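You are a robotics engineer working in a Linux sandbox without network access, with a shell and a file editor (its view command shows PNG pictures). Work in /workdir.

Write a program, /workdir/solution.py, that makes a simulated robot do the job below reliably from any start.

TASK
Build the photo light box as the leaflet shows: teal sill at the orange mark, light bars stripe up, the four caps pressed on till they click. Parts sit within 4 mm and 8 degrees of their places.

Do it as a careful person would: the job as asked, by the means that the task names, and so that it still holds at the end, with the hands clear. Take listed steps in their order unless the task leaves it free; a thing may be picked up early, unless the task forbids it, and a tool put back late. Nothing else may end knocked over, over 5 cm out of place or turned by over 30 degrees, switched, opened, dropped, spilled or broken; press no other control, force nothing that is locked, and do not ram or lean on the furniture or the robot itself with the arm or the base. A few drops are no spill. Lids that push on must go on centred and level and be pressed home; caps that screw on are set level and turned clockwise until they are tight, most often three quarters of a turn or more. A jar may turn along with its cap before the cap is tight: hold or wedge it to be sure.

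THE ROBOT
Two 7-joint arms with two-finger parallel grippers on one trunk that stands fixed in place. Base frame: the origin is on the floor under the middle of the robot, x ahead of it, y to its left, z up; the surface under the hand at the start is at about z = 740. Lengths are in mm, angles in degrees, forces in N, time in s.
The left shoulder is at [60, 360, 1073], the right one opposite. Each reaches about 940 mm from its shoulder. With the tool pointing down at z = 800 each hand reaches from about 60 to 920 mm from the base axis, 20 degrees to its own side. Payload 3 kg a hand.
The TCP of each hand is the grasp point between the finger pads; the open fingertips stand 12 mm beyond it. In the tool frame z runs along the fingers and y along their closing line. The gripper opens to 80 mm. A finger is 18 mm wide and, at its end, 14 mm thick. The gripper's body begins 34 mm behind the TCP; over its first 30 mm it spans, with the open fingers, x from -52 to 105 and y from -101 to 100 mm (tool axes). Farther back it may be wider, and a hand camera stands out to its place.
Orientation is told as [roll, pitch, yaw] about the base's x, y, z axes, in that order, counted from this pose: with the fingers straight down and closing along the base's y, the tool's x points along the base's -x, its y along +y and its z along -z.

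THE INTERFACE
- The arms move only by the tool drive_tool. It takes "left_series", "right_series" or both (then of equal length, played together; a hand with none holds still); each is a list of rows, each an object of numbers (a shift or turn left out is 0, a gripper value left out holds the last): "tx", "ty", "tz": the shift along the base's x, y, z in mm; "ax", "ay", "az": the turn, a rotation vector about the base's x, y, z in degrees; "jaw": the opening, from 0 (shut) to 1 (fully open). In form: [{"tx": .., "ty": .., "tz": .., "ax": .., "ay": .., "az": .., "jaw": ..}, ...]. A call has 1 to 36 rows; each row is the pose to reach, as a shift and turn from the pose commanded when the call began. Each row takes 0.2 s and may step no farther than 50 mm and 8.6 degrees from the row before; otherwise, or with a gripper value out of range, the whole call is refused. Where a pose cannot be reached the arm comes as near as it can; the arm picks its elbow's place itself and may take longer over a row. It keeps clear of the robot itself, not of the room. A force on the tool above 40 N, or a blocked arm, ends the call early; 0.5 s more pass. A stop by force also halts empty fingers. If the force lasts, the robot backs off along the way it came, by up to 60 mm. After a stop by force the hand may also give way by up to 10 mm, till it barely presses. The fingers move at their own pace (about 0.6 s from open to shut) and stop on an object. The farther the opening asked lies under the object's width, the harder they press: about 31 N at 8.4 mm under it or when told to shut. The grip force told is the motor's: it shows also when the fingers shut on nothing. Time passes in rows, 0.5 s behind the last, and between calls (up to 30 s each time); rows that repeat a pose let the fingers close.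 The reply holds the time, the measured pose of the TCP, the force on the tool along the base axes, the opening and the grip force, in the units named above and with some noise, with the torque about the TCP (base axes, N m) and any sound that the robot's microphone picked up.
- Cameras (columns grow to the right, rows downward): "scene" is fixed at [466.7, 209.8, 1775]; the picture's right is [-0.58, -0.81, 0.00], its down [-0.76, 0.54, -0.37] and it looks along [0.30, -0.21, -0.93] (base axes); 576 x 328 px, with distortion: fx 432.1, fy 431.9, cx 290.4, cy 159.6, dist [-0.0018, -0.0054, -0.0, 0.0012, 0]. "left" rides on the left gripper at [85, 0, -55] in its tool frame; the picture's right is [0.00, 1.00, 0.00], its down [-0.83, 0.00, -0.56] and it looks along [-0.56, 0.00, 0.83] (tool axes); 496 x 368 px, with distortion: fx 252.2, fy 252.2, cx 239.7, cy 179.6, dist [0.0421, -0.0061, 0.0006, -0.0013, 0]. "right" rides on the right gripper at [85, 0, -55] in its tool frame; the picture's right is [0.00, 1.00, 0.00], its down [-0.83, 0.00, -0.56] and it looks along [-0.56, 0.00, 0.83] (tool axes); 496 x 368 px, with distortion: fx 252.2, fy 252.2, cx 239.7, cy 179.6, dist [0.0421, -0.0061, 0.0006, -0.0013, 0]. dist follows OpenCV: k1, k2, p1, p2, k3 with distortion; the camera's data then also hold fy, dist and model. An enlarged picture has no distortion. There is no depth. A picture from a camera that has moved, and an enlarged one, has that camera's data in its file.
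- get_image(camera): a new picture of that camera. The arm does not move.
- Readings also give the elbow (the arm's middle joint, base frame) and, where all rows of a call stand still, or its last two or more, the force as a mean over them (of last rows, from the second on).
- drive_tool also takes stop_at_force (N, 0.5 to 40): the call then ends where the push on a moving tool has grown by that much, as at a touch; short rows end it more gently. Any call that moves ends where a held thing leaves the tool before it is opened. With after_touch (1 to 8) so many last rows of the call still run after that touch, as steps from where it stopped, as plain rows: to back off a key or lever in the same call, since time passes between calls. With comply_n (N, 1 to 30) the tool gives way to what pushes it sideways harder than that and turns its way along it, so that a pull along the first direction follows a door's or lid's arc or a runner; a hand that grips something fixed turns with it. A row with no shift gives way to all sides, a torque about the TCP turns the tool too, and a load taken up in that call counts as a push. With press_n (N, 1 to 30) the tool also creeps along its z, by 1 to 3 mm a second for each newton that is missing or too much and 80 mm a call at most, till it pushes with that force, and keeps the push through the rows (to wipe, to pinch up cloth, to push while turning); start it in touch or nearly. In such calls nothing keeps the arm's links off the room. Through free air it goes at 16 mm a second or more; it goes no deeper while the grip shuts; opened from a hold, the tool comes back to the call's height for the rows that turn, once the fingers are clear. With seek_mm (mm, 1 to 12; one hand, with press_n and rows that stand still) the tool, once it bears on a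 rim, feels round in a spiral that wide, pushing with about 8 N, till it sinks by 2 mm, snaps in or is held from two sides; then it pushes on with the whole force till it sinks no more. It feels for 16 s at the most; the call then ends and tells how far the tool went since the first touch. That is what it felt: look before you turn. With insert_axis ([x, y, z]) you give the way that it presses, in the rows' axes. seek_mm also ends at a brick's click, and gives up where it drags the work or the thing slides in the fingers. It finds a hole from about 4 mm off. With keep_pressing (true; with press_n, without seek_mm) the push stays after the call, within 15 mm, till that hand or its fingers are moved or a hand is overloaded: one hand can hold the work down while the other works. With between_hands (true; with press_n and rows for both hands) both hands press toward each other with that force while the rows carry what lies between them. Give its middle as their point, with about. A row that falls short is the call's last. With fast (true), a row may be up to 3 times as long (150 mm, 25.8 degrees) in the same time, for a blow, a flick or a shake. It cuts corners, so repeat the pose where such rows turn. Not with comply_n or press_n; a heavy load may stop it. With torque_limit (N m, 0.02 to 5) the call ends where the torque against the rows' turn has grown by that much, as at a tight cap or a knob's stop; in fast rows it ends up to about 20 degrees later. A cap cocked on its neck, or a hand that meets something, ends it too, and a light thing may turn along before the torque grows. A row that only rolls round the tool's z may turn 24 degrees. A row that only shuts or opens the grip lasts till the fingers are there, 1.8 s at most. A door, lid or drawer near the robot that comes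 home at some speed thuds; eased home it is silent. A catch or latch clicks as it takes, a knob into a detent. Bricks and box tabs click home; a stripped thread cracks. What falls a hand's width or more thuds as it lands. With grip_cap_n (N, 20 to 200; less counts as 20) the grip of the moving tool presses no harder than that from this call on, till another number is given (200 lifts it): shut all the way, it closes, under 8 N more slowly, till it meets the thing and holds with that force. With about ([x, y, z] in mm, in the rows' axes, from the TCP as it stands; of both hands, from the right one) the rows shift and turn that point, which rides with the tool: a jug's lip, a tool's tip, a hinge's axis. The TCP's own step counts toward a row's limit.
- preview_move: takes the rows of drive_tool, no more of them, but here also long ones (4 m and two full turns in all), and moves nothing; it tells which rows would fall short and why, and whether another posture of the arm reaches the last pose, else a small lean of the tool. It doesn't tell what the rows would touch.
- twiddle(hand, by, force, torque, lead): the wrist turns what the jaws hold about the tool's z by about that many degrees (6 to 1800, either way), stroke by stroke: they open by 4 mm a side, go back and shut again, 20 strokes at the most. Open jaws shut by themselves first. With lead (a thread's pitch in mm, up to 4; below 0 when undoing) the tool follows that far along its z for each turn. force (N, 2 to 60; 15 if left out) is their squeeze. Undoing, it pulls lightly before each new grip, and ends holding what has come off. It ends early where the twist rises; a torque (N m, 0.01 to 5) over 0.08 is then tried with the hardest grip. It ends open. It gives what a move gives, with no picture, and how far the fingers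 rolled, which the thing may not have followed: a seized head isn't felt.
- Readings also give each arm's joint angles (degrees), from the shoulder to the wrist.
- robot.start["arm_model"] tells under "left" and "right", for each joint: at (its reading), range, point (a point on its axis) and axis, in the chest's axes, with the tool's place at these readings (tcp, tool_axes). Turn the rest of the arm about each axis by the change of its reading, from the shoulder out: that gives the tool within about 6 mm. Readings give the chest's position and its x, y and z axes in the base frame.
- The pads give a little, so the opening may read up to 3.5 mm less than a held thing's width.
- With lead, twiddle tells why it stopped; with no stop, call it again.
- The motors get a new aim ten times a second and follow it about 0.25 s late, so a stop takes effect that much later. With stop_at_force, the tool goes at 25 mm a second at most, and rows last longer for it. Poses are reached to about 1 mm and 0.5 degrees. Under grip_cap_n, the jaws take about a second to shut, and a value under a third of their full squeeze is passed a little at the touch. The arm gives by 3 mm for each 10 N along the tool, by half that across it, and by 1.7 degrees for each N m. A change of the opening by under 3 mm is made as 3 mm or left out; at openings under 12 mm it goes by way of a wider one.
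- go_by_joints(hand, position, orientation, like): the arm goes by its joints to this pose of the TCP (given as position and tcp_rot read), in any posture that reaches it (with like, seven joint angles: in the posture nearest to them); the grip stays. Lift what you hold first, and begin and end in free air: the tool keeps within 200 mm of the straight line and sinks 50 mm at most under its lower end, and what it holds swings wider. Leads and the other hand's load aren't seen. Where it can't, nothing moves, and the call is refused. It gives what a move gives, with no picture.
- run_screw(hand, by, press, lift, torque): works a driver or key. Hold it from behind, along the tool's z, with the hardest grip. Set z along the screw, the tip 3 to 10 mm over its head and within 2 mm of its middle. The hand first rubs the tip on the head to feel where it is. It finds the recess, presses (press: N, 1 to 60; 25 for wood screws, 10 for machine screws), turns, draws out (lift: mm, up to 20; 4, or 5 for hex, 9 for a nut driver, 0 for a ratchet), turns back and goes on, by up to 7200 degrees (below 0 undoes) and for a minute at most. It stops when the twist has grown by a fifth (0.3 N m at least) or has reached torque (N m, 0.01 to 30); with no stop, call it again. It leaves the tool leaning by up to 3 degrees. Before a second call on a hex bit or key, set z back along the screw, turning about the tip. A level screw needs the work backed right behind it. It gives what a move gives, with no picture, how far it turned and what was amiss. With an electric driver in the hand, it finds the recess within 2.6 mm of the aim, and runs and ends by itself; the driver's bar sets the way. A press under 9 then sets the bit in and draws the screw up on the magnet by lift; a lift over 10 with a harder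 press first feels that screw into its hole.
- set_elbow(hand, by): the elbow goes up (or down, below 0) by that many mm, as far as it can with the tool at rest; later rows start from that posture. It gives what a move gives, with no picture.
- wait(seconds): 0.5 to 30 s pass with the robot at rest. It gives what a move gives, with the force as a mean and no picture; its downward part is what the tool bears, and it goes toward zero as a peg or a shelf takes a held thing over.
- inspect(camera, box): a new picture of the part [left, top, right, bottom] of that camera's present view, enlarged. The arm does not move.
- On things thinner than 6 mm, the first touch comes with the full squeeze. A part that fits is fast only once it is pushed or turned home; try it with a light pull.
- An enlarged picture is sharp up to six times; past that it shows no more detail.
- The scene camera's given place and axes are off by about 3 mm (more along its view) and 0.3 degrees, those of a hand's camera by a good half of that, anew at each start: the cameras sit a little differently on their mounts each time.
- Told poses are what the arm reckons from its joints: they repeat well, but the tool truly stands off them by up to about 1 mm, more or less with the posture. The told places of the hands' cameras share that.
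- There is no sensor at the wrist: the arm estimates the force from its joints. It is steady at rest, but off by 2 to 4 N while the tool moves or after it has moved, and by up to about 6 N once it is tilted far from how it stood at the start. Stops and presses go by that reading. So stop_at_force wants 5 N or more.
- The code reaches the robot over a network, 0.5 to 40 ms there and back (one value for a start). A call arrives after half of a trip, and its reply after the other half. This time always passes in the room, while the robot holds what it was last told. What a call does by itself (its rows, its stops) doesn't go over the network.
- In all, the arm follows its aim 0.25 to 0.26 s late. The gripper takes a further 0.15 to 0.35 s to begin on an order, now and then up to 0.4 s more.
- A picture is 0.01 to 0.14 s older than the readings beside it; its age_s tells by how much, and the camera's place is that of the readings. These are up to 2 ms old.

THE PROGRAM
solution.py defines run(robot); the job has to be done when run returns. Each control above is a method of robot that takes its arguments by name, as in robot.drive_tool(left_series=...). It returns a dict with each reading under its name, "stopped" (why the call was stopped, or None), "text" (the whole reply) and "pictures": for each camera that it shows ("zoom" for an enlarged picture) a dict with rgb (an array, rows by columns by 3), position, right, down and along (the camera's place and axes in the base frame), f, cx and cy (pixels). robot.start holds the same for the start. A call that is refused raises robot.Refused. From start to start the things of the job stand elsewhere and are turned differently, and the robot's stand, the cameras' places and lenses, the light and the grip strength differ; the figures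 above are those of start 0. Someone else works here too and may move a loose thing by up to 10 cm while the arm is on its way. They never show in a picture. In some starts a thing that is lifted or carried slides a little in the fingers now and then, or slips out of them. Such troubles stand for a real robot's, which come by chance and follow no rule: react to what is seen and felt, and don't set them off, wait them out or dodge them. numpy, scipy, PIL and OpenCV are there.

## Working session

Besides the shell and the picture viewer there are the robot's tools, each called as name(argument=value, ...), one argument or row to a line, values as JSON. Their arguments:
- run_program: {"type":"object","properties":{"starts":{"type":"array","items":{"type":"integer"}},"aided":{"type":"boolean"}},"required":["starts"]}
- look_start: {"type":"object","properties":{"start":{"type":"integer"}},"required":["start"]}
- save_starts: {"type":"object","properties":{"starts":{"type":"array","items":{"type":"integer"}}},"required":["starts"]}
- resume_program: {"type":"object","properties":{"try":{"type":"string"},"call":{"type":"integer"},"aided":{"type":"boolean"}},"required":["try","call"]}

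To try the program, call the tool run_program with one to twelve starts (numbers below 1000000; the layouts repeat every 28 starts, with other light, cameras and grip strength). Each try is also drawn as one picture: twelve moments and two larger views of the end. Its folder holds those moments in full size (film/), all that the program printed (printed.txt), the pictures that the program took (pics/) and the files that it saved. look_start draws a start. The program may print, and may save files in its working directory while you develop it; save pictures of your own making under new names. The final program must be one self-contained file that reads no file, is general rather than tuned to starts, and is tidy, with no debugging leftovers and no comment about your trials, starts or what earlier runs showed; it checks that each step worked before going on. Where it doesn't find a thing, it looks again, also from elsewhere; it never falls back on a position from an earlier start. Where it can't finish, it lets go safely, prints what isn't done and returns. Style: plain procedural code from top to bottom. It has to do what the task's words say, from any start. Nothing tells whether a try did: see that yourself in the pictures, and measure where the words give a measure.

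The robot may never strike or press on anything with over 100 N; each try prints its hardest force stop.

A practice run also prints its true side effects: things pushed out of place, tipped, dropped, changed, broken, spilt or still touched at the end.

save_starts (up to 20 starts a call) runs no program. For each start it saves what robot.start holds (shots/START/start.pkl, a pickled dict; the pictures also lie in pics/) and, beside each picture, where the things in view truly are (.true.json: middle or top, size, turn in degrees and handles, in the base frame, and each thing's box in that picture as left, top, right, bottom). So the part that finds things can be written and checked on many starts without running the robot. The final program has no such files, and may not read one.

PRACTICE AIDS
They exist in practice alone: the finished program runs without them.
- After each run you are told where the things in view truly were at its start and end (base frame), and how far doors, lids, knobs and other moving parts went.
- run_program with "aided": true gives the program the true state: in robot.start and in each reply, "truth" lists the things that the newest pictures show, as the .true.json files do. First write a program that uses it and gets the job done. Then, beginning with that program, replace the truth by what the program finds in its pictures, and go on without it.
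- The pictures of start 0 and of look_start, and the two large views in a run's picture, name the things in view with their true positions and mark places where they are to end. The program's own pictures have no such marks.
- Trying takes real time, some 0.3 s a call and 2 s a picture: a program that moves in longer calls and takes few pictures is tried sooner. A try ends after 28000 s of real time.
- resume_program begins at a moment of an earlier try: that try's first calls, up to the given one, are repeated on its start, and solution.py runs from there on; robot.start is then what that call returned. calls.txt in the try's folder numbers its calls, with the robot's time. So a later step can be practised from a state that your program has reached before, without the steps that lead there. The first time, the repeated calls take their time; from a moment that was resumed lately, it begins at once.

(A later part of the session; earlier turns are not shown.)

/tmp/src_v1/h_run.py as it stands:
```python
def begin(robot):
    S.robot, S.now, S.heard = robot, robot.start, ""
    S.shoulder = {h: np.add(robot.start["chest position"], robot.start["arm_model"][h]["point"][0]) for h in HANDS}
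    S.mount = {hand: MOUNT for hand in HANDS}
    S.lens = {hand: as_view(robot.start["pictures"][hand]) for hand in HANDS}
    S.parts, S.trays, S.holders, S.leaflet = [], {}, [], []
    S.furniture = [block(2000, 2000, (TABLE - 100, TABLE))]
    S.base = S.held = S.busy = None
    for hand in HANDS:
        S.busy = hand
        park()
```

```bash
cd /workdir && cat src/f_plan.py src/g_build.py src/h_run.py
```

```text
# ---------------------------------------------------------------- choosing a hand and a grip

# How far above its place a part first meets something.
ENTRY = dict(base=0, plinth=12, post=SOCKET_DEPTH, backdrop=POST_TOP - DECK, diffuser=POST_TOP - DECK,
             sill=POST_TOP - DECK, rail=27.5, bar=19.5, cap=9.5, roof=15)


def open_width(name):
    return KINDS[name].width + (16 if name in SLABS else 14)


def hover_height(name):
    return ENTRY[name] + (46 if name in SLABS else 25)


def grip_of(way, skew=0):
    """The tool's pose in the frame of the part that it holds."""
    return way.pads @ pose(turn=(skew, 0, 0)) @ pose(turn=(0, way.lean, 0)) @ DOWN @ pose(-PAD * UP)


def ways_to_hold(hand, name):
    """The ways to hold a part: where the pads sit, how the tool leans and what that costs in sureness."""
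    tall = name in SLABS or name == "post"
    ways = []
    for lean in (0, -10, 10, -20, 20, -30, 30, -40, 40, -45, 45, -50, 50):
        dip = 9.5 * np.sin(np.radians(abs(lean))) - 8.8 * (1 - np.cos(np.radians(lean)))
        for along in (0, -15, 15, -30, 30, -45, 45) if name in SLABS + BEAMS else (0,):
            for higher in (0, 4) if name in SLABS else (0,) if tall else (0, 6 + dip) if name in BEAMS else (dip,):
                for yaw in range(0, 180, 15) if name == "roof" else (0,):
                    ways.append(SimpleNamespace(
                        pads=flat((along, 0, KINDS[name].grip_height + higher), yaw), lean=lean,
                        cost=(lean / (20 if tall else 12)) ** 2 + (along / 30) ** 2 + higher / 4 * (name in SLABS + BEAMS)))
    tools = np.array([grip_of(way) for way in ways])
    room = gaps(tools[:, None] @ np.array([s[0] for s in PALM]), np.array([s[1] for s in PALM]), KINDS[name].solids)
    for way, T in zip(ways, tools):
        view = foreseen(hand, T)
        way.cost += 3 * (not inside(view, project(view, KINDS[name].tips), 12).any())
    return [way for way, gap in zip(ways, room) if gap > 2]


def strain(hand, tools, heights):
    """What it costs the arm to stand at these heights above these tool poses."""
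    cost = np.zeros(len(tools))
    for height in heights:
        span, twist, _, _ = posture(hand, raised(tools, height))
        here = (np.maximum(span - STRETCH_LIMIT + 30, 0) / 20) ** 2 + (np.maximum(np.abs(twist) - 135, 0) / 15) ** 2
        here += 0.002 * np.abs(twist - 45 * SIDE[hand])
        cost = np.maximum(cost, np.where((span < STRETCH_LIMIT) & (np.abs(twist) < TWIST_LIMIT - 4), here, np.inf))
    return cost


def way_out(pads):
    """The direction, as near to upward as may be, in which open fingers leave a part from these pads."""
    return unit(UP - pads[..., 2:3, 1] * pads[..., :3, 1])


def crowding(hand, part, tools, heights, out=UP):
    """What it costs to come so near to other things with open fingers."""
    gap = np.min([clearance(hand, raised(raised(tools, h, out), 4), open_width(part.kind), leave_out=[part])
                  for h in heights], 0)
    return np.where(gap > 3, (np.maximum(12 - gap, 0) / 4) ** 2, np.inf)


def best_turns(hand, part, at, ways, heights, skews=(0,), falls=(0,)):
    """For each way to hold the part at that pose: the least cost, and the turn, skew and fall that give it."""
    turns = KINDS[part.kind].turns
    options = [(flat((0, 0, 0), 360 * k / turns), skew) for k in range(turns) for skew in skews]
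    tools = np.array([at @ turn @ grip_of(way, skew) for way in ways for turn, skew in options])
    out = way_out(np.array([at @ turn @ way.pads for way in ways for turn, _ in options]))
    base = np.tile([(skew / 5) ** 2 for _, skew in options], len(ways)) + strain(hand, tools, heights)
    costs = np.full((len(tools), len(falls)), np.inf)
    usable = np.isfinite(base) & (tools[:, 2, 2] < -0.5)
    for column, fall in enumerate(falls if usable.any() else ()):
        costs[usable, column] = base[usable] + fall / 3 + 3 * (fall > 0) + crowding(
            hand, part, tools[usable], {max(h, fall) for h in heights}, out[usable])
    costs = costs.reshape(len(ways), -1)
    return costs.min(1), [options[i // len(falls)] + (falls[i % len(falls)],) for i in costs.argmin(1)]


def plan_for(hand, part, place):
    """The best way for that hand to bring the part to a place on the base."""
    name = part.kind
    ways = ways_to_hold(hand, name)
    skews = (0, -4, 4, -8, 8, -12, 12, -16, 16) if name in SLABS else (0,)
    falls = (0, 5, 10, 15, 20, 25, 30, 40, 50) if name in SLABS else (0,)
    top = hover_height(name)
    pick_cost, picks = best_turns(hand, part, part.at, ways, (0, 30, 60), skews)
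    place_cost, places = best_turns(hand, part, S.base.at @ place, ways, (0, top / 2, top), falls=falls)
    cost = np.array([way.cost for way in ways]) + pick_cost + place_cost
    best = cost.argmin()
    return SimpleNamespace(cost=cost[best], hand=hand, part=part, way=ways[best], pick_turn=picks[best][0],
                           skew=picks[best][1], place=place @ places[best][0], fall=places[best][2], tries=0)


def choose(parts, place):
    plan = min((plan_for(hand, part, place) for hand in S.hands for part in parts), key=lambda plan: plan.cost)
    if not np.isfinite(plan.cost):
        raise Trouble(f"no hand can bring the {parts[0].kind} to its place")
    return plan


# ---------------------------------------------------------------- measuring a part from close by

def landmarks(part):
    """A few points on the part that a picture of it should show."""
    if part.kind == "post" and part.place is not None:
        return put(part.at, corners([block(9, 9, (SHOULDER - 15, SHOULDER)), block(4, 4, (POST_LENGTH,) * 2)]))
    return put(part.at, corners(KINDS[part.kind].solids))


def measure(hand, part, spread, search, points=None):
    """The part's pose from a new picture, and the share of its edges that agree."""
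    view = picture(hand, landmarks(part) if points is None else points, 4 + max(search[:3]))
    pivot = pose((0 if part.kind in SLABS else KINDS[part.kind].grip_height) * UP)
    return fit([view], KINDS[part.kind].outline, part.at, spread, cover(hand, view["tool"], [part]), search, pivot)[:2]


def measure_in_hand(hand, slides=(0,), swings=(0,)):
    """Finds how the held part sits between the pads: as before, or slid down and swung by about these amounts."""
    part, kind = S.held, KINDS[S.held.kind]
    pads = tool(hand) @ pose(PAD * UP)
    guesses = [raised(pads @ pose(turn=(0, swing, 0)) @ inv(pads) @ tool(hand) @ part.in_hand, -slide)
               for slide in slides for swing in swings]
    views = [picture(hand, np.vstack([corners(moved(T, kind.solids)) for T in guesses]), 9)]
    if part.kind in SLABS + ("post",):
        near = max(kind.tips, key=lambda tip: put(part.in_hand, tip)[0])
        spots = [near, near + 2 * kind.solids[0][1][2] * UP * (part.kind in SLABS)]
        views.append(picture(hand, np.vstack([put(T, spots) for T in guesses]), 7 if part.kind in SLABS else 22))
    elif part.kind == "roof":
        views.append(picture(hand, corners(moved(guesses[0], kind.solids[1:])), 9))
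    T = views[0]["tool"]
    fingers, pivot = moved(T, finger_solids(opening(hand))), inv(part.in_hand) @ pose(PAD * UP)
    pivot = pose(pivot[:3, 3], (0, 0, yaw_of(pivot)))
    spin = 1.5 if part.kind == "roof" else 0.3
    snug, wide = (0.3, 0.3, 0.3, 0.4, 0.4, spin), (1, 0.4, 6, 0.4, 7, spin)
    at, support, _ = fit(views, kind.outline, T @ part.in_hand, snug, fingers, snug, pivot)
    slid, better, _ = max((fit(views, kind.outline, guess, wide, fingers, wide, pivot) for guess in guesses),
                          key=lambda f: f[1])
    part.in_hand = inv(T) @ (slid if better > support + 0.1 else at)


def squared_up(in_hand, name):
    """How a part that stands so between the open pads will sit once they have shut on it."""
    pads = pose(PAD * UP)
    across = np.array([0.0, 1, 0]) @ in_hand[:3, :3]
    flat_side = unit(across * (1, 1, 0) if KINDS[name].turns == 24 or name == "roof" else across * (0, 1, 0))
    turn = np.degrees(np.cross(in_hand[:3, :3] @ flat_side, (0, 1, 0)))
    in_hand = pads @ pose(turn=turn) @ inv(pads) @ in_hand
    return pose((0, -put(in_hand, KINDS[name].grip_height * UP)[1], 0)) @ in_hand


# ---------------------------------------------------------------- taking a part and letting go of it

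def close_in(hand, goal, out=UP):
    """Brings the open fingers round what they are to take."""
    follow(hand, [raised(goal, 45, out), raised(goal, 20, out)], 20)
    align(hand, raised(goal, 20, out), [PAD * UP], 0.6)
    return not shift(hand, goal[:3, 3] - tool(hand)[:3, 3], 4, stop_at_force=10)


def fetch(plan):
    """Looks at the part from close by, takes it and lifts it clear."""
    hand, part, name = plan.hand, plan.part, plan.part.kind
    part.at = part.at @ plan.pick_turn
    reach, out = grip_of(plan.way, plan.skew), way_out(part.at @ plan.way.pads)
    if S.busy == hand and twisted(hand):
        park()
    set_opening(hand, open_width(name))
    stand = raised(part.at @ reach, 60, out)
    travel(hand, viewpoint(hand, stand, landmarks(part), [part], part.at if name in SLABS else None))
    at, support = measure(hand, part, part.spread, part.spread)
    if support < 0.45:
        raise missing(part)
    part.at = part.origin = at
    if not close_in(hand, at @ reach, out) or measure(hand, part, part.spread / 6, part.spread / 6)[1] < 0.3:
        raise missing(part)
    set_opening(hand, 0)
    part.in_hand = squared_up(inv(tool(hand)) @ part.at, name)
    S.held = part
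    too_wide = opening(hand) > KINDS[name].width + 3 + 0.3 * abs(plan.skew)
    if too_wide or not holding(hand) or shift(hand, 30 * UP, 4, stop_at_force=25):
        let_go(hand)
        raise missing(part)
    measure_in_hand(hand)


def let_go(hand):
    part, S.held = S.held, None
    part.at = tool(hand) @ part.in_hand
    set_opening(hand, open_width(part.kind))


def lower(hand, depth, force):
    """Goes straight down by that much, slowly at both ends; tells whether something stopped it."""
    start = tool(hand)
    slow = np.arange(1, min(depth, 9), 1.0)
    end = np.arange(depth, max(depth - 7, slow.max(initial=0)), -1.0)[::-1]
    depths = np.r_[slow, np.arange(slow.max(initial=0) + 4, end.min(initial=depth), 4.0), end]
    return drive(hand, [raised(start, -d) for d in depths], stop_at_force=force)


def set_down(hand, at):
    """Sets the held part down at that pose, away from the box, and lets go of it."""
    part = S.held
    travel(hand, raised(at, 35) @ inv(part.in_hand))
    lower(hand, 38, 6)
    let_go(hand)
    shift(hand, 70 * UP, 10)


# ---------------------------------------------------------------- the base

def arms_at_roof():
    """For each hand, the boxes of its arm in all the ways in which it reaches the roof."""
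    arms = []
    for hand in S.hands:
        tools = np.array([loose("roof")[0].at @ flat((0, 0, 0), yaw) @ grip_of(way)
                          for way in ways_to_hold(hand, "roof") for yaw in (0, 180)])
        arms.append(arm_boxes(hand, tools[np.isfinite(strain(hand, tools, (0,)))], PALM))
    return arms


def working_spot():
    """Where between the trays the hands reach the base well, and the finished box does not bar the way to the roof."""
    room = part_solids([S.base]) + [solid for name, tray in S.trays.items()
                                    for solid in moved(tray, [block(TRAYS[name]["x"], TRAYS[name]["y"], (-8, 20))])]
    shifts = put(S.bench, [(x, y, 0) for x in range(-200, 151, 5) for y in range(-100, 101, 5)]) - S.bench[:3, 3]
    cost = 0.02 * norm(shifts) ** 2
    for name, weight in (("rail", 2), ("bar", 1)):
        away = S.base.at[:3, 3] + shifts - S.shoulder[nearest_hand(tray_middle(name))]
        cost += weight * np.maximum(norm(away[:, :2]) - 690, 0) ** 2
    arms, best = arms_at_roof(), None
    for by in shifts[np.argsort(cost)]:
        at, way = pose(by) @ S.base.at, np.array([[pose(t * by + 16 * UP) @ S.base.at] for t in (0.3, 0.6, 1)])
        along = put(inv(S.bench) @ at, corners([block(95, 95, 0)]))[:, 0]
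        if not by.any() or (gaps(way, np.array([[95.0, 95, 16]]), room).min() > 12
                            and along.min() > S.front - 20 and along.max() < S.back + 15):
            best = at if best is None else best
            if any((gaps(*arm, moved(at, [block(88, 88, (0, 172))])) > 12).any() for arm in arms):
                return at
    return best


def measure_base(hand, search=(6, 6, 0, 0, 0, 3)):
    at, support = measure(hand, S.base, (2, 2, 0.1, 0.1, 0.1, 0.5), search)
    if support < 0.4:
        raise missing(S.base)
    S.base.at = flat((*at[:2, 3], S.base.at[2, 3]), yaw_of(at))


def draw_base_near():
    """Slides the bare base by its peg to where both hands can work on it."""
    way = (working_spot() - S.base.at)[:3, 3]
    if norm(way) < 15:
        return
    hand = nearest_hand(S.base.at[:3, 3])
    ways = ways_to_hold(hand, "base")
    facing = flat((0, 0, 0), heading(hand, S.base.at[:3, 3]) - yaw_of(S.base.at))
    tools = np.array([facing @ grip_of(way) for way in ways])
    cost = strain(hand, S.base.at @ tools, (0, 60)) + crowding(hand, S.base, S.base.at @ tools, (0,))
    if not np.isfinite(cost.min()):
        return
    reach = tools[(cost + [way.cost for way in ways]).argmin()]
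    set_opening(hand, 26)
    travel(hand, raised(S.base.at @ reach, 90))
    measure_base(hand)
    if not close_in(hand, S.base.at @ reach):
        raise missing(S.base)
    set_opening(hand, 0)
    if opening(hand) < 5:
        raise missing(S.base)
    start = tool(hand)[:3, 3]
    shift(hand, way, 5, stop_at_force=22)
    S.base.at = pose((tool(hand)[:3, 3] - start) * (1, 1, 0)) @ S.base.at
    set_opening(hand, 26)
    shift(hand, 120 * UP, 25)
    rest()
    measure_base(hand, (6, 6, 0, 0, 0, 10))


# ---------------------------------------------------------------- putting a part in its place

NUDGES = [(0, 0, 0), (0, 0, 0), (0.8, 0.6, 0), (-0.8, -0.6, 0), (0.8, -0.6, 0), (-0.8, 0.6, 0)]


def measure_placed(hand, parts):
    for part in parts:
        at, support = measure(hand, part, (2, 2, 0.4, 0.5, 0.5, 1), (4, 4, 0, 0, 0, 1.5 * (part.kind in BEAMS)))
        if support < 0.3:
            raise missing(S.base)
        part.at = at


def find_place(hand, name, place, hover):
    """Looks at what the part is to meet and gives its place in the room."""
    if name == "roof":
        beams = placed(*BEAMS)
        errors = [inv(S.base.at @ beam.place) @ beam.at for beam in beams]
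        off = sum(error[1, 3] * beam.at[:3, 1] for error, beam in zip(errors, beams)) / 2
        return pose(off * (1, 1, 0)) @ S.base.at @ flat((0, 0, 0), np.mean([yaw_of(e) for e in errors])) @ place
    if name in ("plinth", "post"):
        rim = put(S.base.at @ pose(place[:3, 3] * (1, 1, 0)), SOCKET_EDGES[:, :3] - (PITCH, PITCH, 0))
        rim = rim if name == "post" else put(S.base.at, all_round(SOCKET_EDGES)[::4, :3])
        travel(hand, viewpoint(hand, hover, rim, [S.base]))
        rest()
        measure_base(hand)
        if name == "plinth":
            return S.base.at @ place
        view = picture(hand, rim, 12)
        guess = S.base.at @ pose((place[0, 3] - PITCH, place[1, 3] - PITCH, 0))
        at, support, _ = fit([view], fixed([SOCKET_EDGES]), guess, (1.5, 1.5, 0, 0, 0, 0),
                             cover(hand, view["tool"], [S.base]), (2, 2, 0, 0, 0, 0))
        return (at @ inv(guess) if support > 0.6 else np.eye(4)) @ S.base.at @ place
    posts = [min(placed("post"), key=lambda post: norm(post.place[:2, 3] - tip[:2])) for tip in put(place, KINDS[name].tips)]
    travel(hand, viewpoint(hand, hover, np.vstack([landmarks(post) for post in posts]), posts))
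    rest()
    measure_placed(hand, posts)
    seen = np.array([put(post.at, SHOULDER * UP) for post in posts])
    meant = np.array([put(S.base.at @ post.place, SHOULDER * UP) for post in posts])
    a, b = meant - meant.mean(0), seen - seen.mean(0)
    turn = np.degrees(np.arctan2(np.cross(a, b)[:, 2].sum(), dot(a, b).sum()))
    return flat(seen.mean(0) * (1, 1, 0), turn) @ pose(-meant.mean(0) * (1, 1, 0)) @ S.base.at @ place


def heights_over(hand, target):
    """How high the held part's tips still are over their places."""
    return put(inv(target) @ tool(hand) @ S.held.in_hand, KINDS[S.held.kind].tips)[:, 2]


def press_cap(hand, target):
    """Pushes on till the cap is heard to snap, or bears a firm push at its full depth."""
    before = S.now[hand + "_force"][2]
    for _ in range(14):
        if any("snap" in sound or "click" in sound for sound in S.heard):
            return True
        if S.now[hand + "_force"][2] - min(before, 0) > 28 or drive(hand, [raised(tool(hand), -1.5)] * 2):
            break
    return heights_over(hand, target).mean() < 0.3


def insert(plan, target):
    """Lowers the held part from over its place into it; tells whether it went all the way."""
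    hand, part, name = plan.hand, plan.part, plan.part.kind
    tips = put(part.in_hand, KINDS[name].tips)
    if name in SLABS:
        align(hand, raised(target, ENTRY[name] + 32) @ inv(part.in_hand), tips, 0.5)
        if lower(hand, 28, 7):
            return False
    align(hand, raised(target, ENTRY[name] + 4) @ inv(part.in_hand), tips, 0.3)
    if name in SLABS:
        lower(hand, 15, 8)
        measure_in_hand(hand, swings=(0, -8, 8))
        if heights_over(hand, target).max() > ENTRY[name] - 5:
            return False
    S.heard = []
    for force in (8, 13):
        lower(hand, heights_over(hand, target).mean() + (0 if plan.fall else 3) - plan.fall, force)
        if not plan.fall + 2.5 < heights_over(hand, target).mean() < ENTRY[name] - 3:
            break
    if name == "cap":
        return heights_over(hand, target).mean() < 4.5 and press_cap(hand, target)
    return heights_over(hand, target).mean() < plan.fall + 3.5


def in_place(hand, part):
    """Whether a part that was let go is seen where it belongs, from here or from farther off."""
    for again in (False, True):
        if again:
            travel(hand, viewpoint(hand, raised(tool(hand), 30), landmarks(part), [part],
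                                   part.at if part.kind in SLABS else None))
        rest()
        at, support = measure(hand, part, (2, 2, 2, 1, 1, 1), (2, 2, 4, 1, 1, 1))
        if support > 0.38 and norm(put(inv(part.at) @ at, KINDS[part.kind].tips) - KINDS[part.kind].tips).max() < 4 + 3 * again:
            return True
    return False


def seat(plan):
    hand, part, name = plan.hand, plan.part, plan.part.kind
    hover = raised(S.base.at @ plan.place, hover_height(name)) @ inv(part.in_hand)
    target = find_place(hand, name, plan.place, hover)
    aim = target @ pose(NUDGES[plan.tries % len(NUDGES)])
    travel(hand, raised(aim, hover_height(name)) @ inv(part.in_hand))
    measure_in_hand(hand, (0, 9, 18) if name in SLABS + ("post",) else (2,))
    plan.tries += 1
    if not insert(plan, aim):
        shift(hand, (hover_height(name) - heights_over(hand, target).mean()) * UP, 8)
        raise Trouble(f"the {name} did not go in")
    let_go(hand)
    part.at, part.place = target, plan.place
    shift(hand, 70 * UP, 15)
    if not in_place(hand, part):
        part.place = None
        raise missing(part)


# ---------------------------------------------------------------- the job

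def begin(robot):
    S.robot, S.now, S.heard, S.attempt = robot, robot.start, [], 0
    S.shoulder = {h: np.add(robot.start["chest position"], robot.start["arm_model"][h]["point"][0]) for h in HANDS}
    S.hands, S.mount = HANDS, {hand: MOUNT for hand in HANDS}
    S.lens = {hand: as_view(robot.start["pictures"][hand]) for hand in HANDS}
    S.parts, S.trays, S.holders, S.leaflet = [], {}, [], []
    S.furniture = [block(2000, 2000, (TABLE - 100, TABLE))]
    S.base = S.held = S.busy = S.plan = None


def park_both():
    park()
    for hand in HANDS:
        S.busy = hand
        park()


def back_off():
    """After a mishap: notes a part that is gone from the fingers, and lifts the hand clear."""
    hand = S.busy
    if hand is None:
        return
    act("wait", seconds=1.5)
    if S.held and not holding(hand):
        S.held.lost = True
        let_go(hand)
    elif not S.held and opening(hand) < 15:
        set_opening(hand, 26)
    if tool(hand)[2, 3] < TABLE + 280:
        shift(hand, (40 if S.held else 90) * UP, 8, stop_at_force=25)


def persist(step, *arguments):
    """Does a step; after a mishap it backs off, looks for the base if that has moved, and tries again."""
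    for S.attempt in range(8):
        try:
            if S.attempt:
                back_off()
            if S.base and S.base.lost:
                find_base_again()
            return step(*arguments)
        except Trouble as trouble:
            print(f"Trying again: {trouble}.")
            last = trouble
    raise last


def install(name, place):
    if not S.held:
        if name == "plinth":
            draw_base_near()
        for part in loose(name):
            if part.lost:
                find_again(part)
        S.plan = choose(loose(name), place)
        if name == "roof":
            travel(S.plan.hand, drawn_in(S.plan.hand, flat(S.base.at[:3, 3], heading(S.plan.hand, S.base.at[:3, 3]))
                                         @ pose((-30, 0, 290)) @ DOWN))
            set_opening(S.plan.hand, 80)
            measure_placed(S.plan.hand, placed(*BEAMS))
        fetch(S.plan)
    seat(S.plan)


def retire():
    """Puts back what is still in the hand and takes the hands out of the way."""
    if S.held:
        set_down(S.busy, S.held.origin)
    park()


def run(robot):
    begin(robot)
    try:
        persist(park_both)
        persist(survey)
        for hand in S.hands:
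            persist(calibrate, hand)
        for name in TRAYS:
            persist(take_stock, name)
        for name, places in STEPS:
            for place in sorted(places, key=lambda place: -norm((S.base.at @ place)[:2, 3])):
                persist(install, name, place)
        print("The light box is built.")
    except Trouble as trouble:
        left = [name for name, places in STEPS if len(placed(name)) < len(places)]
        print(f"Stopped, as {trouble}. Not yet in place: {', '.join(left)}.")
    try:
        persist(retire)
    except Trouble as trouble:
        print(f"The hands could not be taken out of the way: {trouble}.")
```

```bash
cd /workdir && cat dev/hooks.py dev/x7.py dev/x6.py dev/build.sh dev/inhand.py dev/lost_test.py; ls runs dev
```

```text
# ======== dev hooks
import pickle, time, sys, os, traceback
np.set_printoptions(precision=2, suppress=True, linewidth=200)
DEV=SimpleNamespace(n=0, calls=0, save=1, truth=[])
_fit=fit
_print=print
def log(*a,**k):
    with open('log.txt','a') as f: _print(*a,file=f,**k)
def print(*a,**k):
    log('PRINT',*a); _print(DEV.calls,*[str(x)[:130] for x in a],**k)
def slim(v): return dict({k:x for k,x in v.items() if isinstance(k,str)},image=v['image'].astype(np.uint8))
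def state(): return {k:v for k,v in vars(S).items() if k not in('robot','now','lens')}
def draw_fit(views,outline,T,cover):
    ims=[]
    for v in views:
        im=np.clip(v['image'],0,255).astype(np.uint8).copy()
        p=edge_points(v,outline,T,cover)
        if len(p['pixels']):
            o,cl=nearest_edges(p,0.4); ok=cl*np.exp(-0.5*(o/(1.8*max(0.5,0.12*p['scale'])))**2)>0.4
            for u,k in zip(p['pixels'],ok): cv2.circle(im,(int(round(u[0]*16)),int(round(u[1]*16))),14,(0,255,0) if k else (255,0,255),-1,cv2.LINE_AA,4)
        ims.append(im)
    return np.hstack([i[:min(len(j) for j in ims)] for i in ims])[...,::-1]
def fit(views, outline, guess, spread, cover=(), search=None, pivot=np.eye(4)):
    T,s,d=_fit(views,outline,guess,spread,cover,search,pivot)
    fr=sys._getframe(1); fr=fr.f_back if fr.f_code.co_name.startswith('<') else fr
    who=fr.f_code.co_name
    if who=='best_fit': return T,s,d
    DEV.n+=1; c=inv(guess@pivot)@T@pivot
    log(f'  fit{DEV.n} {who} sup {s:.2f} at {T[:3,3]} d {c[:3,3]} {turn_of(c)}')
    if DEV.save:
        cv2.imwrite(f'fit{DEV.n:03d}.jpg',draw_fit(views,outline,T,cover))
        pickle.dump(dict(views=[slim(v) for v in views],guess=guess,spread=spread,cover=cover,search=search,who=who,T=T,held=S.held,piv=pivot,kind=[k for k in KINDS if KINDS[k].outline is outline]),open(f'fit{DEV.n:03d}.pkl','wb')) if DEV.save==2 else None
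    return T,s,d
_act=act
def act(name, **a):
    DEV.calls+=1; r=_act(name,**a)
    if 'left_position' in r and name not in('inspect','get_image'):
        open('joints.txt','a').write(f"{DEV.calls} {name} "+' '.join(f"{r[h+'_position']} {r[h+'_tcp_rot']} {r[h+'_joint angles']} {r[h+'_force']} {r[h+'_grip_width']}" for h in HANDS if h==S.busy)+'\n')
    if r.get('stopped'): log('  STOP',DEV.calls,r['stopped'].split('; the commanded')[0])
    if 'truth' in r and name in('inspect','get_image'):
        tr=r['truth']; tr=tr['things'] if isinstance(tr,dict) else tr; DEV.truth+=tr
        open('truth.txt','a').write(f"{DEV.calls} fit{DEV.n+1} t{r.get('time')} held {S.held.kind if S.held else None}: "+'; '.join(f"{t['name']} {t['centre']} {t['yaw']} {t['tilt']}" for t in tr)+'\n')
    for l in r['text'].split('\n'):
        if any(w in l for w in('sound','click','thud','short','heard')): log('  TEXT',DEV.calls,l)
    return r
def checkpoint(tag):
    d=state(); d['lens']={h:dict(slim(v),image=np.zeros(v['image'].shape,np.uint8)) for h,v in S.lens.items()}
    pickle.dump(d,open(f'state_{DEV.calls}.pkl','wb')); log('== checkpoint',tag,'call',DEV.calls,'t',S.now['time'])
def restore(robot,path):
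    vars(S).update(pickle.load(open(path,'rb'))); S.robot=robot; S.now=robot.start
    DEV.calls=int(path.split('_')[-1][:-4])
    if 'left_position' not in S.now: rest()
_fetch=fetch
def fetch(plan):
    log('PLAN',plan.part.kind,plan.hand,round(plan.cost,1),plan.way.lean,plan.way.pads[:3,3],plan.skew,getattr(plan,'fall',0)); _fetch(plan)
_lower=lower
def lower(hand,depth,force):
    r=_lower(hand,depth,force)
    if getattr(DEV,'aim',None) is not None and S.held: log('   lowered',put(inv(DEV.aim)@tool(hand)@S.held.in_hand,KINDS[S.held.kind].tips).ravel(),S.now[hand+'_force'])
    return r
_insert=insert
def insert(plan,aim):
    DEV.aim=aim
    try:
        ok=_insert(plan,aim)
        if not ok: picture(plan.hand,put(tool(plan.hand)@plan.part.in_hand,KINDS[plan.part.kind].tips),25); log('   MISS',DEV.calls)
        return ok
    finally: DEV.aim=None
_install=install
def install(name,place):
    _install(name,place); checkpoint(name)
_looks_at=looks_at
def looks_at(*a):
    r=_looks_at(*a); DEV.looks.append((a,[[slim(v) for v in vs] for vs in r])); return r
_find_again=find_again
def find_again(part):
    DEV.looks=[]; DEV.truth=[]; before=pickle.dumps((state(),part)); c=DEV.calls; t=time.time(); checkpoint('lost '+part.kind)
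    try: _find_again(part); log('FOUND',part.kind,part.at[:3,3],'tilt',round(tilt_of(part.at)),f'{time.time()-t:.0f}s'); checkpoint('found '+part.kind)
    finally: pickle.dump(dict(before=before,looks=DEV.looks,truth=DEV.truth,found=None if part.lost else part.at),open(f'lost_{c}_{part.kind}.pkl','wb'))
job=_run=run
def run(robot):
    try: job(robot)
    except Exception as e:
        log(traceback.format_exc()); _print('CRASH',repr(e))
        act('get_image',camera='scene')
        for h in HANDS: act('get_image',camera=h)
DEV.save=2
def drop_on_way(plan, row, tag):
    hand, part = plan.hand, plan.part
    name=part.kind
    place=dict(STEPS)[name][0]
    goal=raised(S.base.at@plan.place,hover_height(name))@inv(part.in_hand)
    poses=[tool(hand)]
    for stop in route(hand,goal): poses+=between(hand,poses[-1],stop,30)+[stop]
    poses=poses[1:row+4]; start=tool(hand)
    rows=[dict(zip(("tx","ty","tz","ax","ay","az"),map(float,np.r_[T[:3,3]-start[:3,3],turn_of(T@inv(start))]))) for T in poses]
    row=min(row,len(rows)-1)
    if row==0: rows=[dict()]*4
    for r in rows[row:]: r['jaw']=min(1,(KINDS[name].width+6)/80)
    act('drive_tool',**{hand+'_series':rows}); act('wait',seconds=2)
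    origin=part.at.copy(); part.at=tool(hand)@part.in_hand; lost=part.at.copy(); S.held=None
    S.parts=[p for p in S.parts if p is not part]
    shift(hand,max(TABLE+270-tool(hand)[2,3],5)*UP,25)
    views=[];truth=[]
    for turn in (0,100):
        h,v=overlook(lost[:3,3],turn,hand); tr=S.now['truth']; truth+= tr['things'] if isinstance(tr,dict) else tr
        views.append(dict({k:x for k,x in v.items() if isinstance(k,str)},image=v['image'].astype(np.uint8)))
    d={k:v for k,v in vars(S).items() if k not in('robot','now','lens')}
    pickle.dump(dict(S=d,kind=name,origin=origin,lost=lost,views=views,truth=truth,row=row,hand=hand),open(f'drop_{tag}_{name}.pkl','wb'))
    print('DROP',tag,name,row,lost[:3,3]-origin[:3,3])
def job(robot):
    DEV.save=0
    begin(robot); survey()
    S.hands=[h for h in HANDS if norm((S.base.at[:3,3]-S.shoulder[h])[:2])<900]
    for h in S.hands: calibrate(h)
    take_stock(); draw_base_near()
    rng=np.random.default_rng(int(abs(S.base.at[0,3]*1000))%100000)
    k=rng.integers(4); P=dict(STEPS)
    seq=[(n,i<k) for i,n in enumerate(['backdrop','diffuser','diffuser','sill'][:k+1])]+[(n,False) for n in ('cap','cap','bar','rail','roof','plinth','post','post','post')]
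    for tag,(name,dump) in enumerate(seq):
        try:
            plan=choose(loose(name),P[name][rng.integers(len(P[name]))]); fetch(plan)
            if dump:
                h=plan.hand; travel(h,raised(drawn_in(h,pose((-260,0,0))@tool(h)),0)) ; set_opening(h,30); S.parts=[p for p in S.parts if p is not plan.part]; S.held=None
            else: drop_on_way(plan,int(rng.integers(0,13)),tag)
        except Trouble as t:
            print('TROUBLE',name,t); h=S.busy
            if S.held: S.parts=[p for p in S.parts if p is not S.held]
            S.held=None; set_opening(h,60); shift(h,max(TABLE+270-tool(h)[2,3],5)*UP,25)
    park(); _print('END')
#!/bin/bash
cd /workdir; cat src/*.py > solution.py
for f in "$@"; do cat $f >> solution.py; done
python3 -c "import runpy;assert 'run' in runpy.run_path('solution.py');print('built')"
python3 -m pyflakes solution.py 2>/dev/null | grep -v "redefinition\|imported but" | head
exec(open('/workdir/dev/slides.py').read().split("if __name__=='__main__':\n  tot")[0])
def slab_outline2(height,ends):
    return fixed([rectangle(69.45, 1.5, z, (24, ends), 0.4) for z in (0, height)]
                 + [line((i * 69.45, j * 1.5, 1), (i * 69.45, j * 1.5, height - 1), 14) for i in SIGNS for j in SIGNS],
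                 [block(69.45, 1.5, (0, height))])
def est(d,k,guess,ends,pen,pitch):
    ol=slab_outline2(2*KINDS[k].solids[0][1][2],ends) if k in SLABS else KINDS[k].outline
    snug,wide=(0.9,0.3,0.6,0.4,0.4,0.3),(0.9,0.4,6,0.4,pitch,0.3)
    at,s,_=fit(d['views'],ol,guess,(0.6,0.3,0.4,0.4,0.3,0.3),d['cover'],snug,d['piv'])
    sl,b,_=max((fit(d['views'],ol,raised(guess,-z),wide,d['cover'],wide,d['piv']) for z in (5,14)),key=lambda f:f[1])
    return (sl if b>s+pen else at),s,b
rng=np.random.default_rng(0); kinds=sys.argv[1].split(',')
for run,n,k,d,t in samples(sys.argv[2:]):
    if k not in kinds or t is None or not (d['guess'][2,3]>900 or k=='post' and d['guess'][2,3]>790): continue
    d['views']=[dict(v,image=v['image'].astype(np.float32)) for v in d['views']]
    if abs(t[3]-tilt_of(d['guess']))>1.6: continue
    g=d['guess']; o=''
    for slide in (0,rng.uniform(3,12)):
        T,s,b=est(d,k,raised(g,slide),30,0.06,1.0)
        if slide==0: T0=T
        e=(put(T,CZ[k]*UP)-t[1])@g[:3,:3]; c=inv(T0 if slide else g)@T
        o+=f' | {slide:4.1f} s{s:.2f}/{b:.2f} err{e[[0,2]]} dfoot {c[0,3]:.1f} p{turn_of(c)[1]:.1f}'
    print(run[11:],n,k[:4],o,flush=True)
import sys,glob,pickle,time
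exec(open('/workdir/dev/drops.py').read().split("if __name__=='__main__':\n  rows")[0])
run,kinds=sys.argv[1],sys.argv[2].split(',')
ims=[]
def wire(im,v,T,k,col):
    c=project(v,corners(moved(T,KINDS[k].solids[:1])))
    for i in range(8):
        for b in(1,2,4):
            if not i&b: cv2.line(im,tuple((c[i]*16).astype(int)),tuple((c[i|b]*16).astype(int)),col,1,cv2.LINE_AA,4)
for f in sorted(glob.glob(f'/workdir/runs/{run}_*/drop_*.pkl')):
    d=pickle.load(open(f,'rb')); k=d['kind']
    if k not in kinds: continue
    vars(S).update(d['S']); S.back=put(inv(S.bench),corners([s for n,t in S.trays.items() for s in moved(t,[block(TRAYS[n]['x'],TRAYS[n]['y'],0)])]))[:,0].max()
    # parts dropped earlier in that run are known where they lie
    views=[dict(v,image=v['image'].astype(np.float32),opening=80) for v in d['views']]
    part=SimpleNamespace(kind=k,at=d['lost'],place=None)
    for g in glob.glob(f.split('drop_')[0]+'drop_*.pkl'):
        if int(g.split('_')[-2])<int(f.split('_')[-2]):
            e=pickle.load(open(g,'rb')); c=truth_of(e); c=[t for t in c if all(norm(t['centre']-put(p.at,CZ[p.kind]*UP))>9 for p in S.parts)]
            if c:
                t=c[0]; big=t['tilt']>45
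                at=flat(t['centre'],t['yaw'])@pose(turn=(90*big*(e['kind']!='post'),90*big*(e['kind']=='post'),0))@pose(-CZ[e['kind']]*UP); add_part(e['kind'],at)
    t0=time.time(); Ts=rough_poses(part,views,d['lost'][:3,3],130,3); t1=time.time(); fs=[best_fit(part,views,[T]) for T in Ts]; T=max(fs,key=lambda f:f[1])[0]; dt=t1-t0; print(f'{time.time()-t1:.1f}',[round(float(f[1]),2) for f in fs],end=' ')
    c=put(T,CZ[k]*UP); cs=[t for t in d['truth'] if t['name']==NAME[k]]
    mid=put(T,KINDS[k].solids[0][0][:3,3]); c2=2*mid-c
    t=min(cs,key=lambda t:min(norm(t['centre']-c),norm(t['centre']-c2))) if cs else dict(centre=np.zeros(3),tilt=0)
    e=c-t['centre']
    print(k,f.split('/')[-2][4:],f.split('_')[-2],f'{dt:.1f}s err',e,'tilt',round(np.degrees(np.arccos(abs(T[2,2])))),t['tilt'],flush=True)
    v=views[0]; im=v['image'].astype(np.uint8).copy(); [wire(im,v,U,k,(255,255,0)) for U in Ts]; wire(im,v,T,k,(0,255,0)); ev=evidence(v,part); ev=norm(ev)*2-0.5 if ev.ndim==3 else ev
    both=[cv2.getRectSubPix(i,(220,220),tuple(map(float,project(v,np.r_[d['lost'][:2,3],760][None])[0]))) for i in(im,cv2.cvtColor(np.clip(ev*127+128,0,255).astype(np.uint8),cv2.COLOR_GRAY2RGB))]
    cv2.putText(both[0],f.split('/')[-2][9:]+'/'+f.split('_')[-2],(3,14),0,0.5,(255,0,255),1); ims.append(np.hstack(both))
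while len(ims)%3: ims.append(0*ims[0])
cv2.imwrite('/workdir/'+(sys.argv[3] if len(sys.argv)>3 else 'm.png'),np.vstack([np.hstack(ims[i:i+3]) for i in range(0,len(ims),3)])[...,::-1])
dev:
bias.py
build.sh
bundle.py
corr.pkl
drops.py
dropview.py
errs.py
hooks.py
inhand.py
lost_test.py
mini.py
mont.py
plan_test.py
recal.py
resume.txt
rim.py
shape.py
slides.py
t1.py
t2.py
t3.py
t4.py
t5.py
t6.py
t7.py
topview.py
vis0.py
x1.py
x2.py
x3.py
x4.py
x5.py
x6.py
x7.py

runs:
002_start0
013_start0
013_start1
013_start2
013_start3
013_start4
013_start5
013_start6
013_start9
014_start0
014_start1
014_start10
014_start11
014_start12
014_start13
014_start14
014_start15
014_start16
014_start4
014_start6
014_start8
016_start0
016_start1
016_start10
016_start12
016_start2
016_start3
016_start4
016_start6
016_start8
016_start9
017_start16
017_start17
017_start18
017_start4
017_start5
017_start6
017_start7
017_start9
018_start5
019_start5
```

View /workdir/start0/pics/000_scene.png

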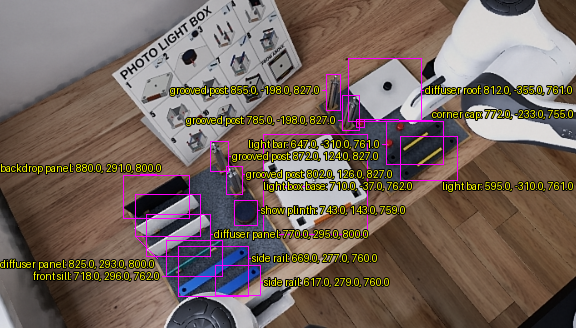

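```bash
cd /workdir && ls runs/017_start5 | grep -v "^fit" | head -60; for s in 5 6 16 4 7 9 17 18; do echo == $s; grep -E "PRINT|MISS|STOP|FOUND" runs/017_start$s/log.txt | cut -c1-170 | head -40; done; cat dev/slides.py
```

```text
calls.txt
film
film.png
joints.txt
log.txt
lost_390_bar.pkl
pics
printed.txt
solution.py
state_106.pkl
state_132.pkl
state_155.pkl
state_182.pkl
state_216.pkl
state_258.pkl
state_287.pkl
state_320.pkl
state_350.pkl
state_375.pkl
state_390.pkl
state_415.pkl
state_80.pkl
truth.txt
== 5
  STOP 55 stopped in row 3 (left hand): the force on the tool passed its limit at 40 N (the readings are from after the stop)
  STOP 102 stopped in row 19 (left hand): the force on the tool changed by as much as was asked
  STOP 178 stopped in row 19 (left hand): the force on the tool changed by as much as was asked
  STOP 253 stopped in row 35 (left hand): the force on the tool changed by as much as was asked
  STOP 371 stopped in row 20 (left hand): the force on the tool changed by as much as was asked
  STOP 387 stopped in row 6 (left hand): the held thing left the tool
PRINT Trying again: the bar slipped out of the fingers.
FOUND bar [789.52 146.32 759.48] tilt 78 17s
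PRINT Trying again: no hand can bring the bar to its place.
PRINT Trying again: no hand can bring the bar to its place.
PRINT Trying again: no hand can bring the bar to its place.
PRINT Trying again: no hand can bring the bar to its place.
PRINT Trying again: no hand can bring the bar to its place.
PRINT Trying again: no hand can bring the bar to its place.
PRINT Trying again: no hand can bring the bar to its place.
PRINT Stopped, as no hand can bring the bar to its place. Not yet in place: bar, cap, roof.
== 6
PRINT Trying again: the base is not where it was.
  STOP 214 stopped in row 9 (right hand): the force on the tool changed by as much as was asked
   MISS 215
PRINT Trying again: the post did not go in.
  STOP 230 stopped in row 19 (right hand): the force on the tool changed by as much as was asked
  STOP 306 stopped in row 35 (left hand): the force on the tool changed by as much as was asked
   MISS 372
PRINT Trying again: the sill did not go in.
  STOP 538 stopped in row 15 (right hand): the force on the tool changed by as much as was asked
  STOP 572 stopped in row 11 (right hand): the force on the tool changed by as much as was asked
   MISS 573
PRINT Trying again: the cap did not go in.
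  STOP 613 stopped in row 15 (right hand): the force on the tool changed by as much as was asked
PRINT The light box is built.
== 16
  STOP 81 stopped in row 8 (right hand): the held thing left the tool
PRINT Trying again: the plinth slipped out of the fingers.
PRINT Trying again: the plinth was not found.
PRINT Trying again: the plinth was not found.
PRINT Trying again: the plinth was not found.
PRINT Trying again: the plinth was not found.
PRINT Trying again: the plinth was not found.
PRINT Trying again: the plinth was not found.
PRINT Trying again: the plinth was not found.
PRINT Stopped, as the plinth was not found. Not yet in place: plinth, post, backdrop, diffuser, sill, rail, bar, cap, roof.
== 4
  STOP 97 stopped in row 16 (right hand): the force on the tool changed by as much as was asked
   MISS 278
PRINT Trying again: the diffuser did not go in.
  STOP 296 stopped in row 36 (left hand): the force on the tool changed by as much as was asked
  STOP 328 stopped in row 36 (left hand): the force on the tool changed by as much as was asked
  STOP 495 stopped in row 13 (right hand): the force on the tool changed by as much as was asked
  STOP 525 stopped in row 15 (right hand): the force on the tool changed by as much as was asked
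  STOP 554 stopped in row 15 (right hand): the force on the tool changed by as much as was asked
  STOP 581 stopped in row 15 (right hand): the force on the tool changed by as much as was asked
PRINT The light box is built.
== 7
  STOP 87 stopped in row 16 (right hand): the force on the tool changed by as much as was asked
  STOP 170 stopped in row 19 (right hand): the force on the tool changed by as much as was asked
  STOP 466 stopped in row 15 (right hand): the force on the tool changed by as much as was asked
  STOP 494 stopped in row 15 (right hand): the force on the tool changed by as much as was asked
  STOP 523 stopped in row 12 (right hand): the force on the tool changed by as much as was asked
  STOP 544 stopped in row 11 (right hand): the force on the tool changed by as much as was asked
   MISS 545
PRINT Trying again: the cap did not go in.
  STOP 555 stopped in row 11 (right hand): the force on the tool changed by as much as was asked
   MISS 556
PRINT Trying again: the cap did not go in.
  STOP 567 stopped in row 10 (right hand): the force on the tool changed by as much as was asked
   MISS 568
PRINT Trying again: the cap did not go in.
  STOP 580 stopped in row 14 (right hand): the force on the tool changed by as much as was asked
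  STOP 610 stopped in row 17 (right hand): the force on the tool changed by as much as was asked
PRINT The light box is built.
== 9
  STOP 184 stopped in row 19 (left hand): the force on the tool changed by as much as was asked
  STOP 386 stopped in row 20 (left hand): the force on the tool changed by as much as was asked
  STOP 488 stopped in row 15 (right hand): the force on the tool changed by as much as was asked
PRINT Trying again: the cap is not where it was.
FOUND cap [ 547.13 -136.26  872.49] tilt 90 43s
  STOP 596 stopped in row 15 (right hand): the force on the tool changed by as much as was asked
  STOP 622 stopped in row 15 (right hand): the force on the tool changed by as much as was asked
PRINT Trying again: no hand can bring the cap to its place.
PRINT Trying again: no hand can bring the cap to its place.
PRINT Trying again: no hand can bring the cap to its place.
PRINT Trying again: no hand can bring the cap to its place.
PRINT Trying again: no hand can bring the cap to its place.
PRINT Trying again: no hand can bring the cap to its place.
PRINT Trying again: no hand can bring the cap to its place.
PRINT Trying again: no hand can bring the cap to its place.
PRINT Stopped, as no hand can bring the cap to its place. Not yet in place: cap, roof.
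== 17
  STOP 264 stopped in row 35 (left hand): the force on the tool changed by as much as was asked
  STOP 477 stopped in row 15 (right hand): the force on the tool changed by as much as was asked
  STOP 507 stopped in row 15 (right hand): the force on the tool changed by as much as was asked
  STOP 533 stopped in row 15 (right hand): the force on the tool changed by as much as was asked
PRINT The light box is built.
== 18
  STOP 172 stopped in row 19 (right hand): the force on the tool changed by as much as was asked
   MISS 346
PRINT Trying again: the sill did not go in.
  STOP 495 stopped in row 15 (right hand): the force on the tool changed by as much as was asked
  STOP 556 stopped in row 15 (right hand): the force on the tool changed by as much as was asked
  STOP 584 stopped in row 15 (right hand): the force on the tool changed by as much as was asked
PRINT The light box is built.
exec(open('/workdir/dev/errs.py').read().split("if __name__")[0])
def samples(runs):
  for run in runs:
    tr=truths(run); last=None; prev=None
    for f in sorted(glob.glob(run+'/fit*.pkl')):
        n=int(f[-7:-4]); fresh=n in tr; last=tr.get(n,last)
        if not fresh: continue
        d=pickle.load(open(f,'rb'))
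        if not d['kind'] or d['who']!='measure_in_hand': continue
        k=d['held'].kind; c=put(d['guess'],CZ[k]*UP)
        cand=[t for t in last if t[0]==NAME[k] and norm(t[1]-c)<25]
        yield run,n,k,d,(min(cand,key=lambda t:norm(t[1]-c)) if cand else None)
if __name__=='__main__':
  tot=0
  for run,n,k,d,t in samples(sys.argv[1:]):
    if t is None: continue
    tot+=1
    e=(t[1]-put(d['guess'],CZ[k]*UP))@d['guess'][:3,:3]
    if norm(e)>2 or abs(t[3]-tilt_of(d['guess']))>1.6: print(run[5:],n,k,'true-guess',e,'tilt',t[3],round(tilt_of(d['guess']),1),'z',round(d['guess'][2,3]))
  print(tot)
```

```bash
cd /workdir && cat dev/errs.py | head -40; sed -n 1,40p dev/drops.py; cat dev/mont.py; cat dev/plan_test.py
```

```text
import sys,glob,pickle,re,ast,numpy as np
sys.path.insert(0,'/workdir')
exec(''.join(open(f).read() for f in sorted(glob.glob('/workdir/src/*.py'))))
np.set_printoptions(precision=1,suppress=True,linewidth=200)
NAME=dict(base='light box base',plinth='show plinth',post='grooved post',backdrop='backdrop panel',diffuser='diffuser panel',sill='front sill',rail='side rail',bar='light bar',cap='corner cap',roof='diffuser roof')
CZ=dict(base=22,plinth=11,post=79.5,backdrop=52.5,diffuser=52.5,sill=14,rail=4,bar=5,cap=7,roof=13)
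def truths(run):
    out={}
    for l in open(run+'/truth.txt'):
        m=re.match(r'(\d+) fit(\d+) \S+ held (\w+): (.*)',l)
        th=[]
        for t in m[4].split('; '):
            q=re.match(r'(.*) (\[.*\]) (\S+) (\S+)',t)
            if q: th.append((q[1],np.array(ast.literal_eval(q[2])),float(q[3]),float(q[4])))
        out[int(m[2])]=th
    return out
if __name__=='__main__':
  kinds=sys.argv[1].split(',')
  for run in sys.argv[2:]:
    tr=truths(run); last=None
    for f in sorted(glob.glob(run+'/fit*.pkl')):
        n=int(f[-7:-4]); d=pickle.load(open(f,'rb'))
        last=tr.get(n,last)
        if not d['kind'] or d['who'] not in('measure','measure_in_hand'): continue
        k=d['kind'][0]
        if k not in kinds: continue
        c=put(d['T'],CZ[k]*UP)
        cand=[t for t in last if t[0]==NAME[k]]
        if not cand: continue
        t=min(cand,key=lambda t:norm(t[1]-c))
        if norm(t[1]-c)>20: continue
        T=d['views'][0]['tool']
        print(run[-8:],n,k,d['who'][7:] or '_',' err(tool)',(c-t[1])@T[:3,:3],' true in tool',put(inv(T),t[1]) if d['who']!='measure' else '', 'tilt',t[3],round(np.degrees(np.arccos(min(1,d['T'][2,2]))),1))
import sys,glob,pickle
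exec(open('/workdir/dev/errs.py').read().split('def truths')[0])
def truth_of(d):
    k=d['kind']; c=[]
    for t in d['truth']:
        if t['name']==NAME[k] and all(norm(np.subtract(t['centre'],o['centre']))>3 for o in c): c.append(t)
    others=[put(p.at,CZ[k]*UP) for p in d['S']['parts'] if p.kind==k]
    c=[t for t in c if all(norm(t['centre']-o)>9 for o in others)]
    return sorted(c,key=lambda t:norm((t['centre']-put(d['lost'],CZ[k]*UP))[:2]))
if __name__=='__main__':
  rows=[]
  for f in sorted(glob.glob(f'/workdir/runs/{sys.argv[1]}_*/drop_*.pkl')):
    d=pickle.load(open(f,'rb')); k=d['kind']; c=truth_of(d); l=put(d['lost'],CZ[k]*UP); o=put(d['origin'],CZ[k]*UP)
    rows.append((k,f"{f.split('/')[-2][4:]:8} {f.split('_')[-2]:2} row{d['row']:2} lost-origin {(l-o).round().astype(int)} "+(f"rest-origin {(c[0]['centre']-o).round().astype(int)} tilt {c[0]['tilt']} z {c[0]['foot_top_z']}" if c else 'NOT SEEN')))
  for k,r in sorted(rows): print(f'{k:8}',r)
import sys
from PIL import Image, ImageDraw
out, cols = sys.argv[1], int(sys.argv[2])
fs = sys.argv[3:]
ims=[Image.open(f).convert('RGB') for f in fs]
w=max(i.size[0] for i in ims); h=max(i.size[1] for i in ims)
W=Image.new('RGB',(w*cols,h*((len(ims)+cols-1)//cols)))
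for k,i in enumerate(ims):
    ImageDraw.Draw(i).text((3,3),fs[k].split('/')[-1],fill=(255,0,255))
    W.paste(i,((k%cols)*w,(k//cols)*h))
W.save(out)
import sys,json,pickle,time
exec(open('/workdir/solution.py').read().split('# ======== dev hooks')[0])
np.set_printoptions(precision=1,suppress=True,linewidth=200)
def things(n):
    out=[]
    for c in('scene','left','right'):
        for t in json.load(open(f'shots/{n}/pics/000_{c}.true.json'))['things']:
            if all(norm(np.subtract(t['centre'],o['centre']))>3 for o in out): out.append(t)
    return out
def setup(n):
    st=pickle.load(open(f'shots/{n}/start.pkl','rb'))
    S.now=dict(st); S.shoulder={h:np.add(st['chest position'],st['arm_model'][h]['point'][0]) for h in HANDS}
    for h in HANDS: S.now[h+'_position']=parking(h)[:3,3]; S.now[h+'_tcp_rot']=[0,0,15*SIDE[h]]
    S.mount={h:MOUNT for h in HANDS}; S.lens={h:as_view(st['pictures'][h]) for h in HANDS}
    S.parts,S.trays,S.holders=[],{},[]; S.furniture=[block(2000,2000,(TABLE-100,TABLE))]; S.held=S.busy=None; S.base=SimpleNamespace(at=flat((0,0,TABLE))); S.hands=HANDS; S.attempt=0
    th=things(n)
    for name,key in(('rail','side rail'),('bar','light bar')):
        b=sorted([t for t in th if t['name']==key],key=lambda t:norm(np.array(t['centre'][:2])))
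        b=b[0]; yaw=wrap(b['yaw']+90); yaw=yaw if abs(yaw)<90 else wrap(yaw+180)
        add_tray(name,flat((*b['centre'][:2],FELT),yaw))
    for t in th:
        k={'light box base':'base','show plinth':'plinth','corner cap':'cap','diffuser roof':'roof'}.get(t['name'])
        if k:
            p=add_part(k,flat((*t['centre'][:2],t['foot_top_z'][0]),t['yaw']+90*(k=='base')))
            if k=='base': S.base=p
    forward=unit(sum(tray[:3,0] for tray in S.trays.values()))
    S.bench=flat((0,0,TABLE),np.degrees(np.arctan2(forward[1],forward[0])))
    rims=put(inv(S.bench),corners([s for name,tray in S.trays.items() for s in moved(tray,[block(TRAYS[name]['x'],TRAYS[name]['y'],0)])]))
    S.front=rims[:,0].min(); S.back=rims[:,0].max()
    S.furniture+=moved(S.bench@pose((rims[:,0].max()+10,0,0),(0,28,0)),[block((0,100),900,(0,340))])

if __name__=='__main__':
  for n in map(int,sys.argv[1:]):
    setup(n); b0=S.base.at[:3,3].copy(); S.hands=[h for h in HANDS if norm((S.base.at[:3,3]-S.shoulder[h])[:2])<900 or any(h==nearest_hand(tray_middle(n)) for n in TRAYS)]
    S.base.at=working_spot(); t=time.time(); out=[]
    for name,places in STEPS:
        for place in sorted(places,key=lambda p:-norm((S.base.at@p)[:2,3])):
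            if not loose(name): continue
            pl=min((plan_for(h,p,place) for h in S.hands for p in loose(name)),key=lambda p:p.cost)
            if np.isfinite(pl.cost):
                if pl.cost>4.5 and name!='sill' or pl.cost>15: out.append(f'{name}:{pl.hand[0]} c{pl.cost:.0f} a{pl.way.pads[0,3]:.0f} l{pl.way.lean} s{pl.skew}'+(f' fall{pl.fall}' if pl.fall else ''))
                part=pl.part
            else: out.append(name+':FAIL'); part=loose(name)[0]
            part.at=S.base.at@place; part.place=place
    print(n,b0[:2],(S.base.at[:3,3]-b0)[:2],round(yaw_of(S.base.at)),''.join(h[0] for h in S.hands),' | '.join(out),flush=True)
```

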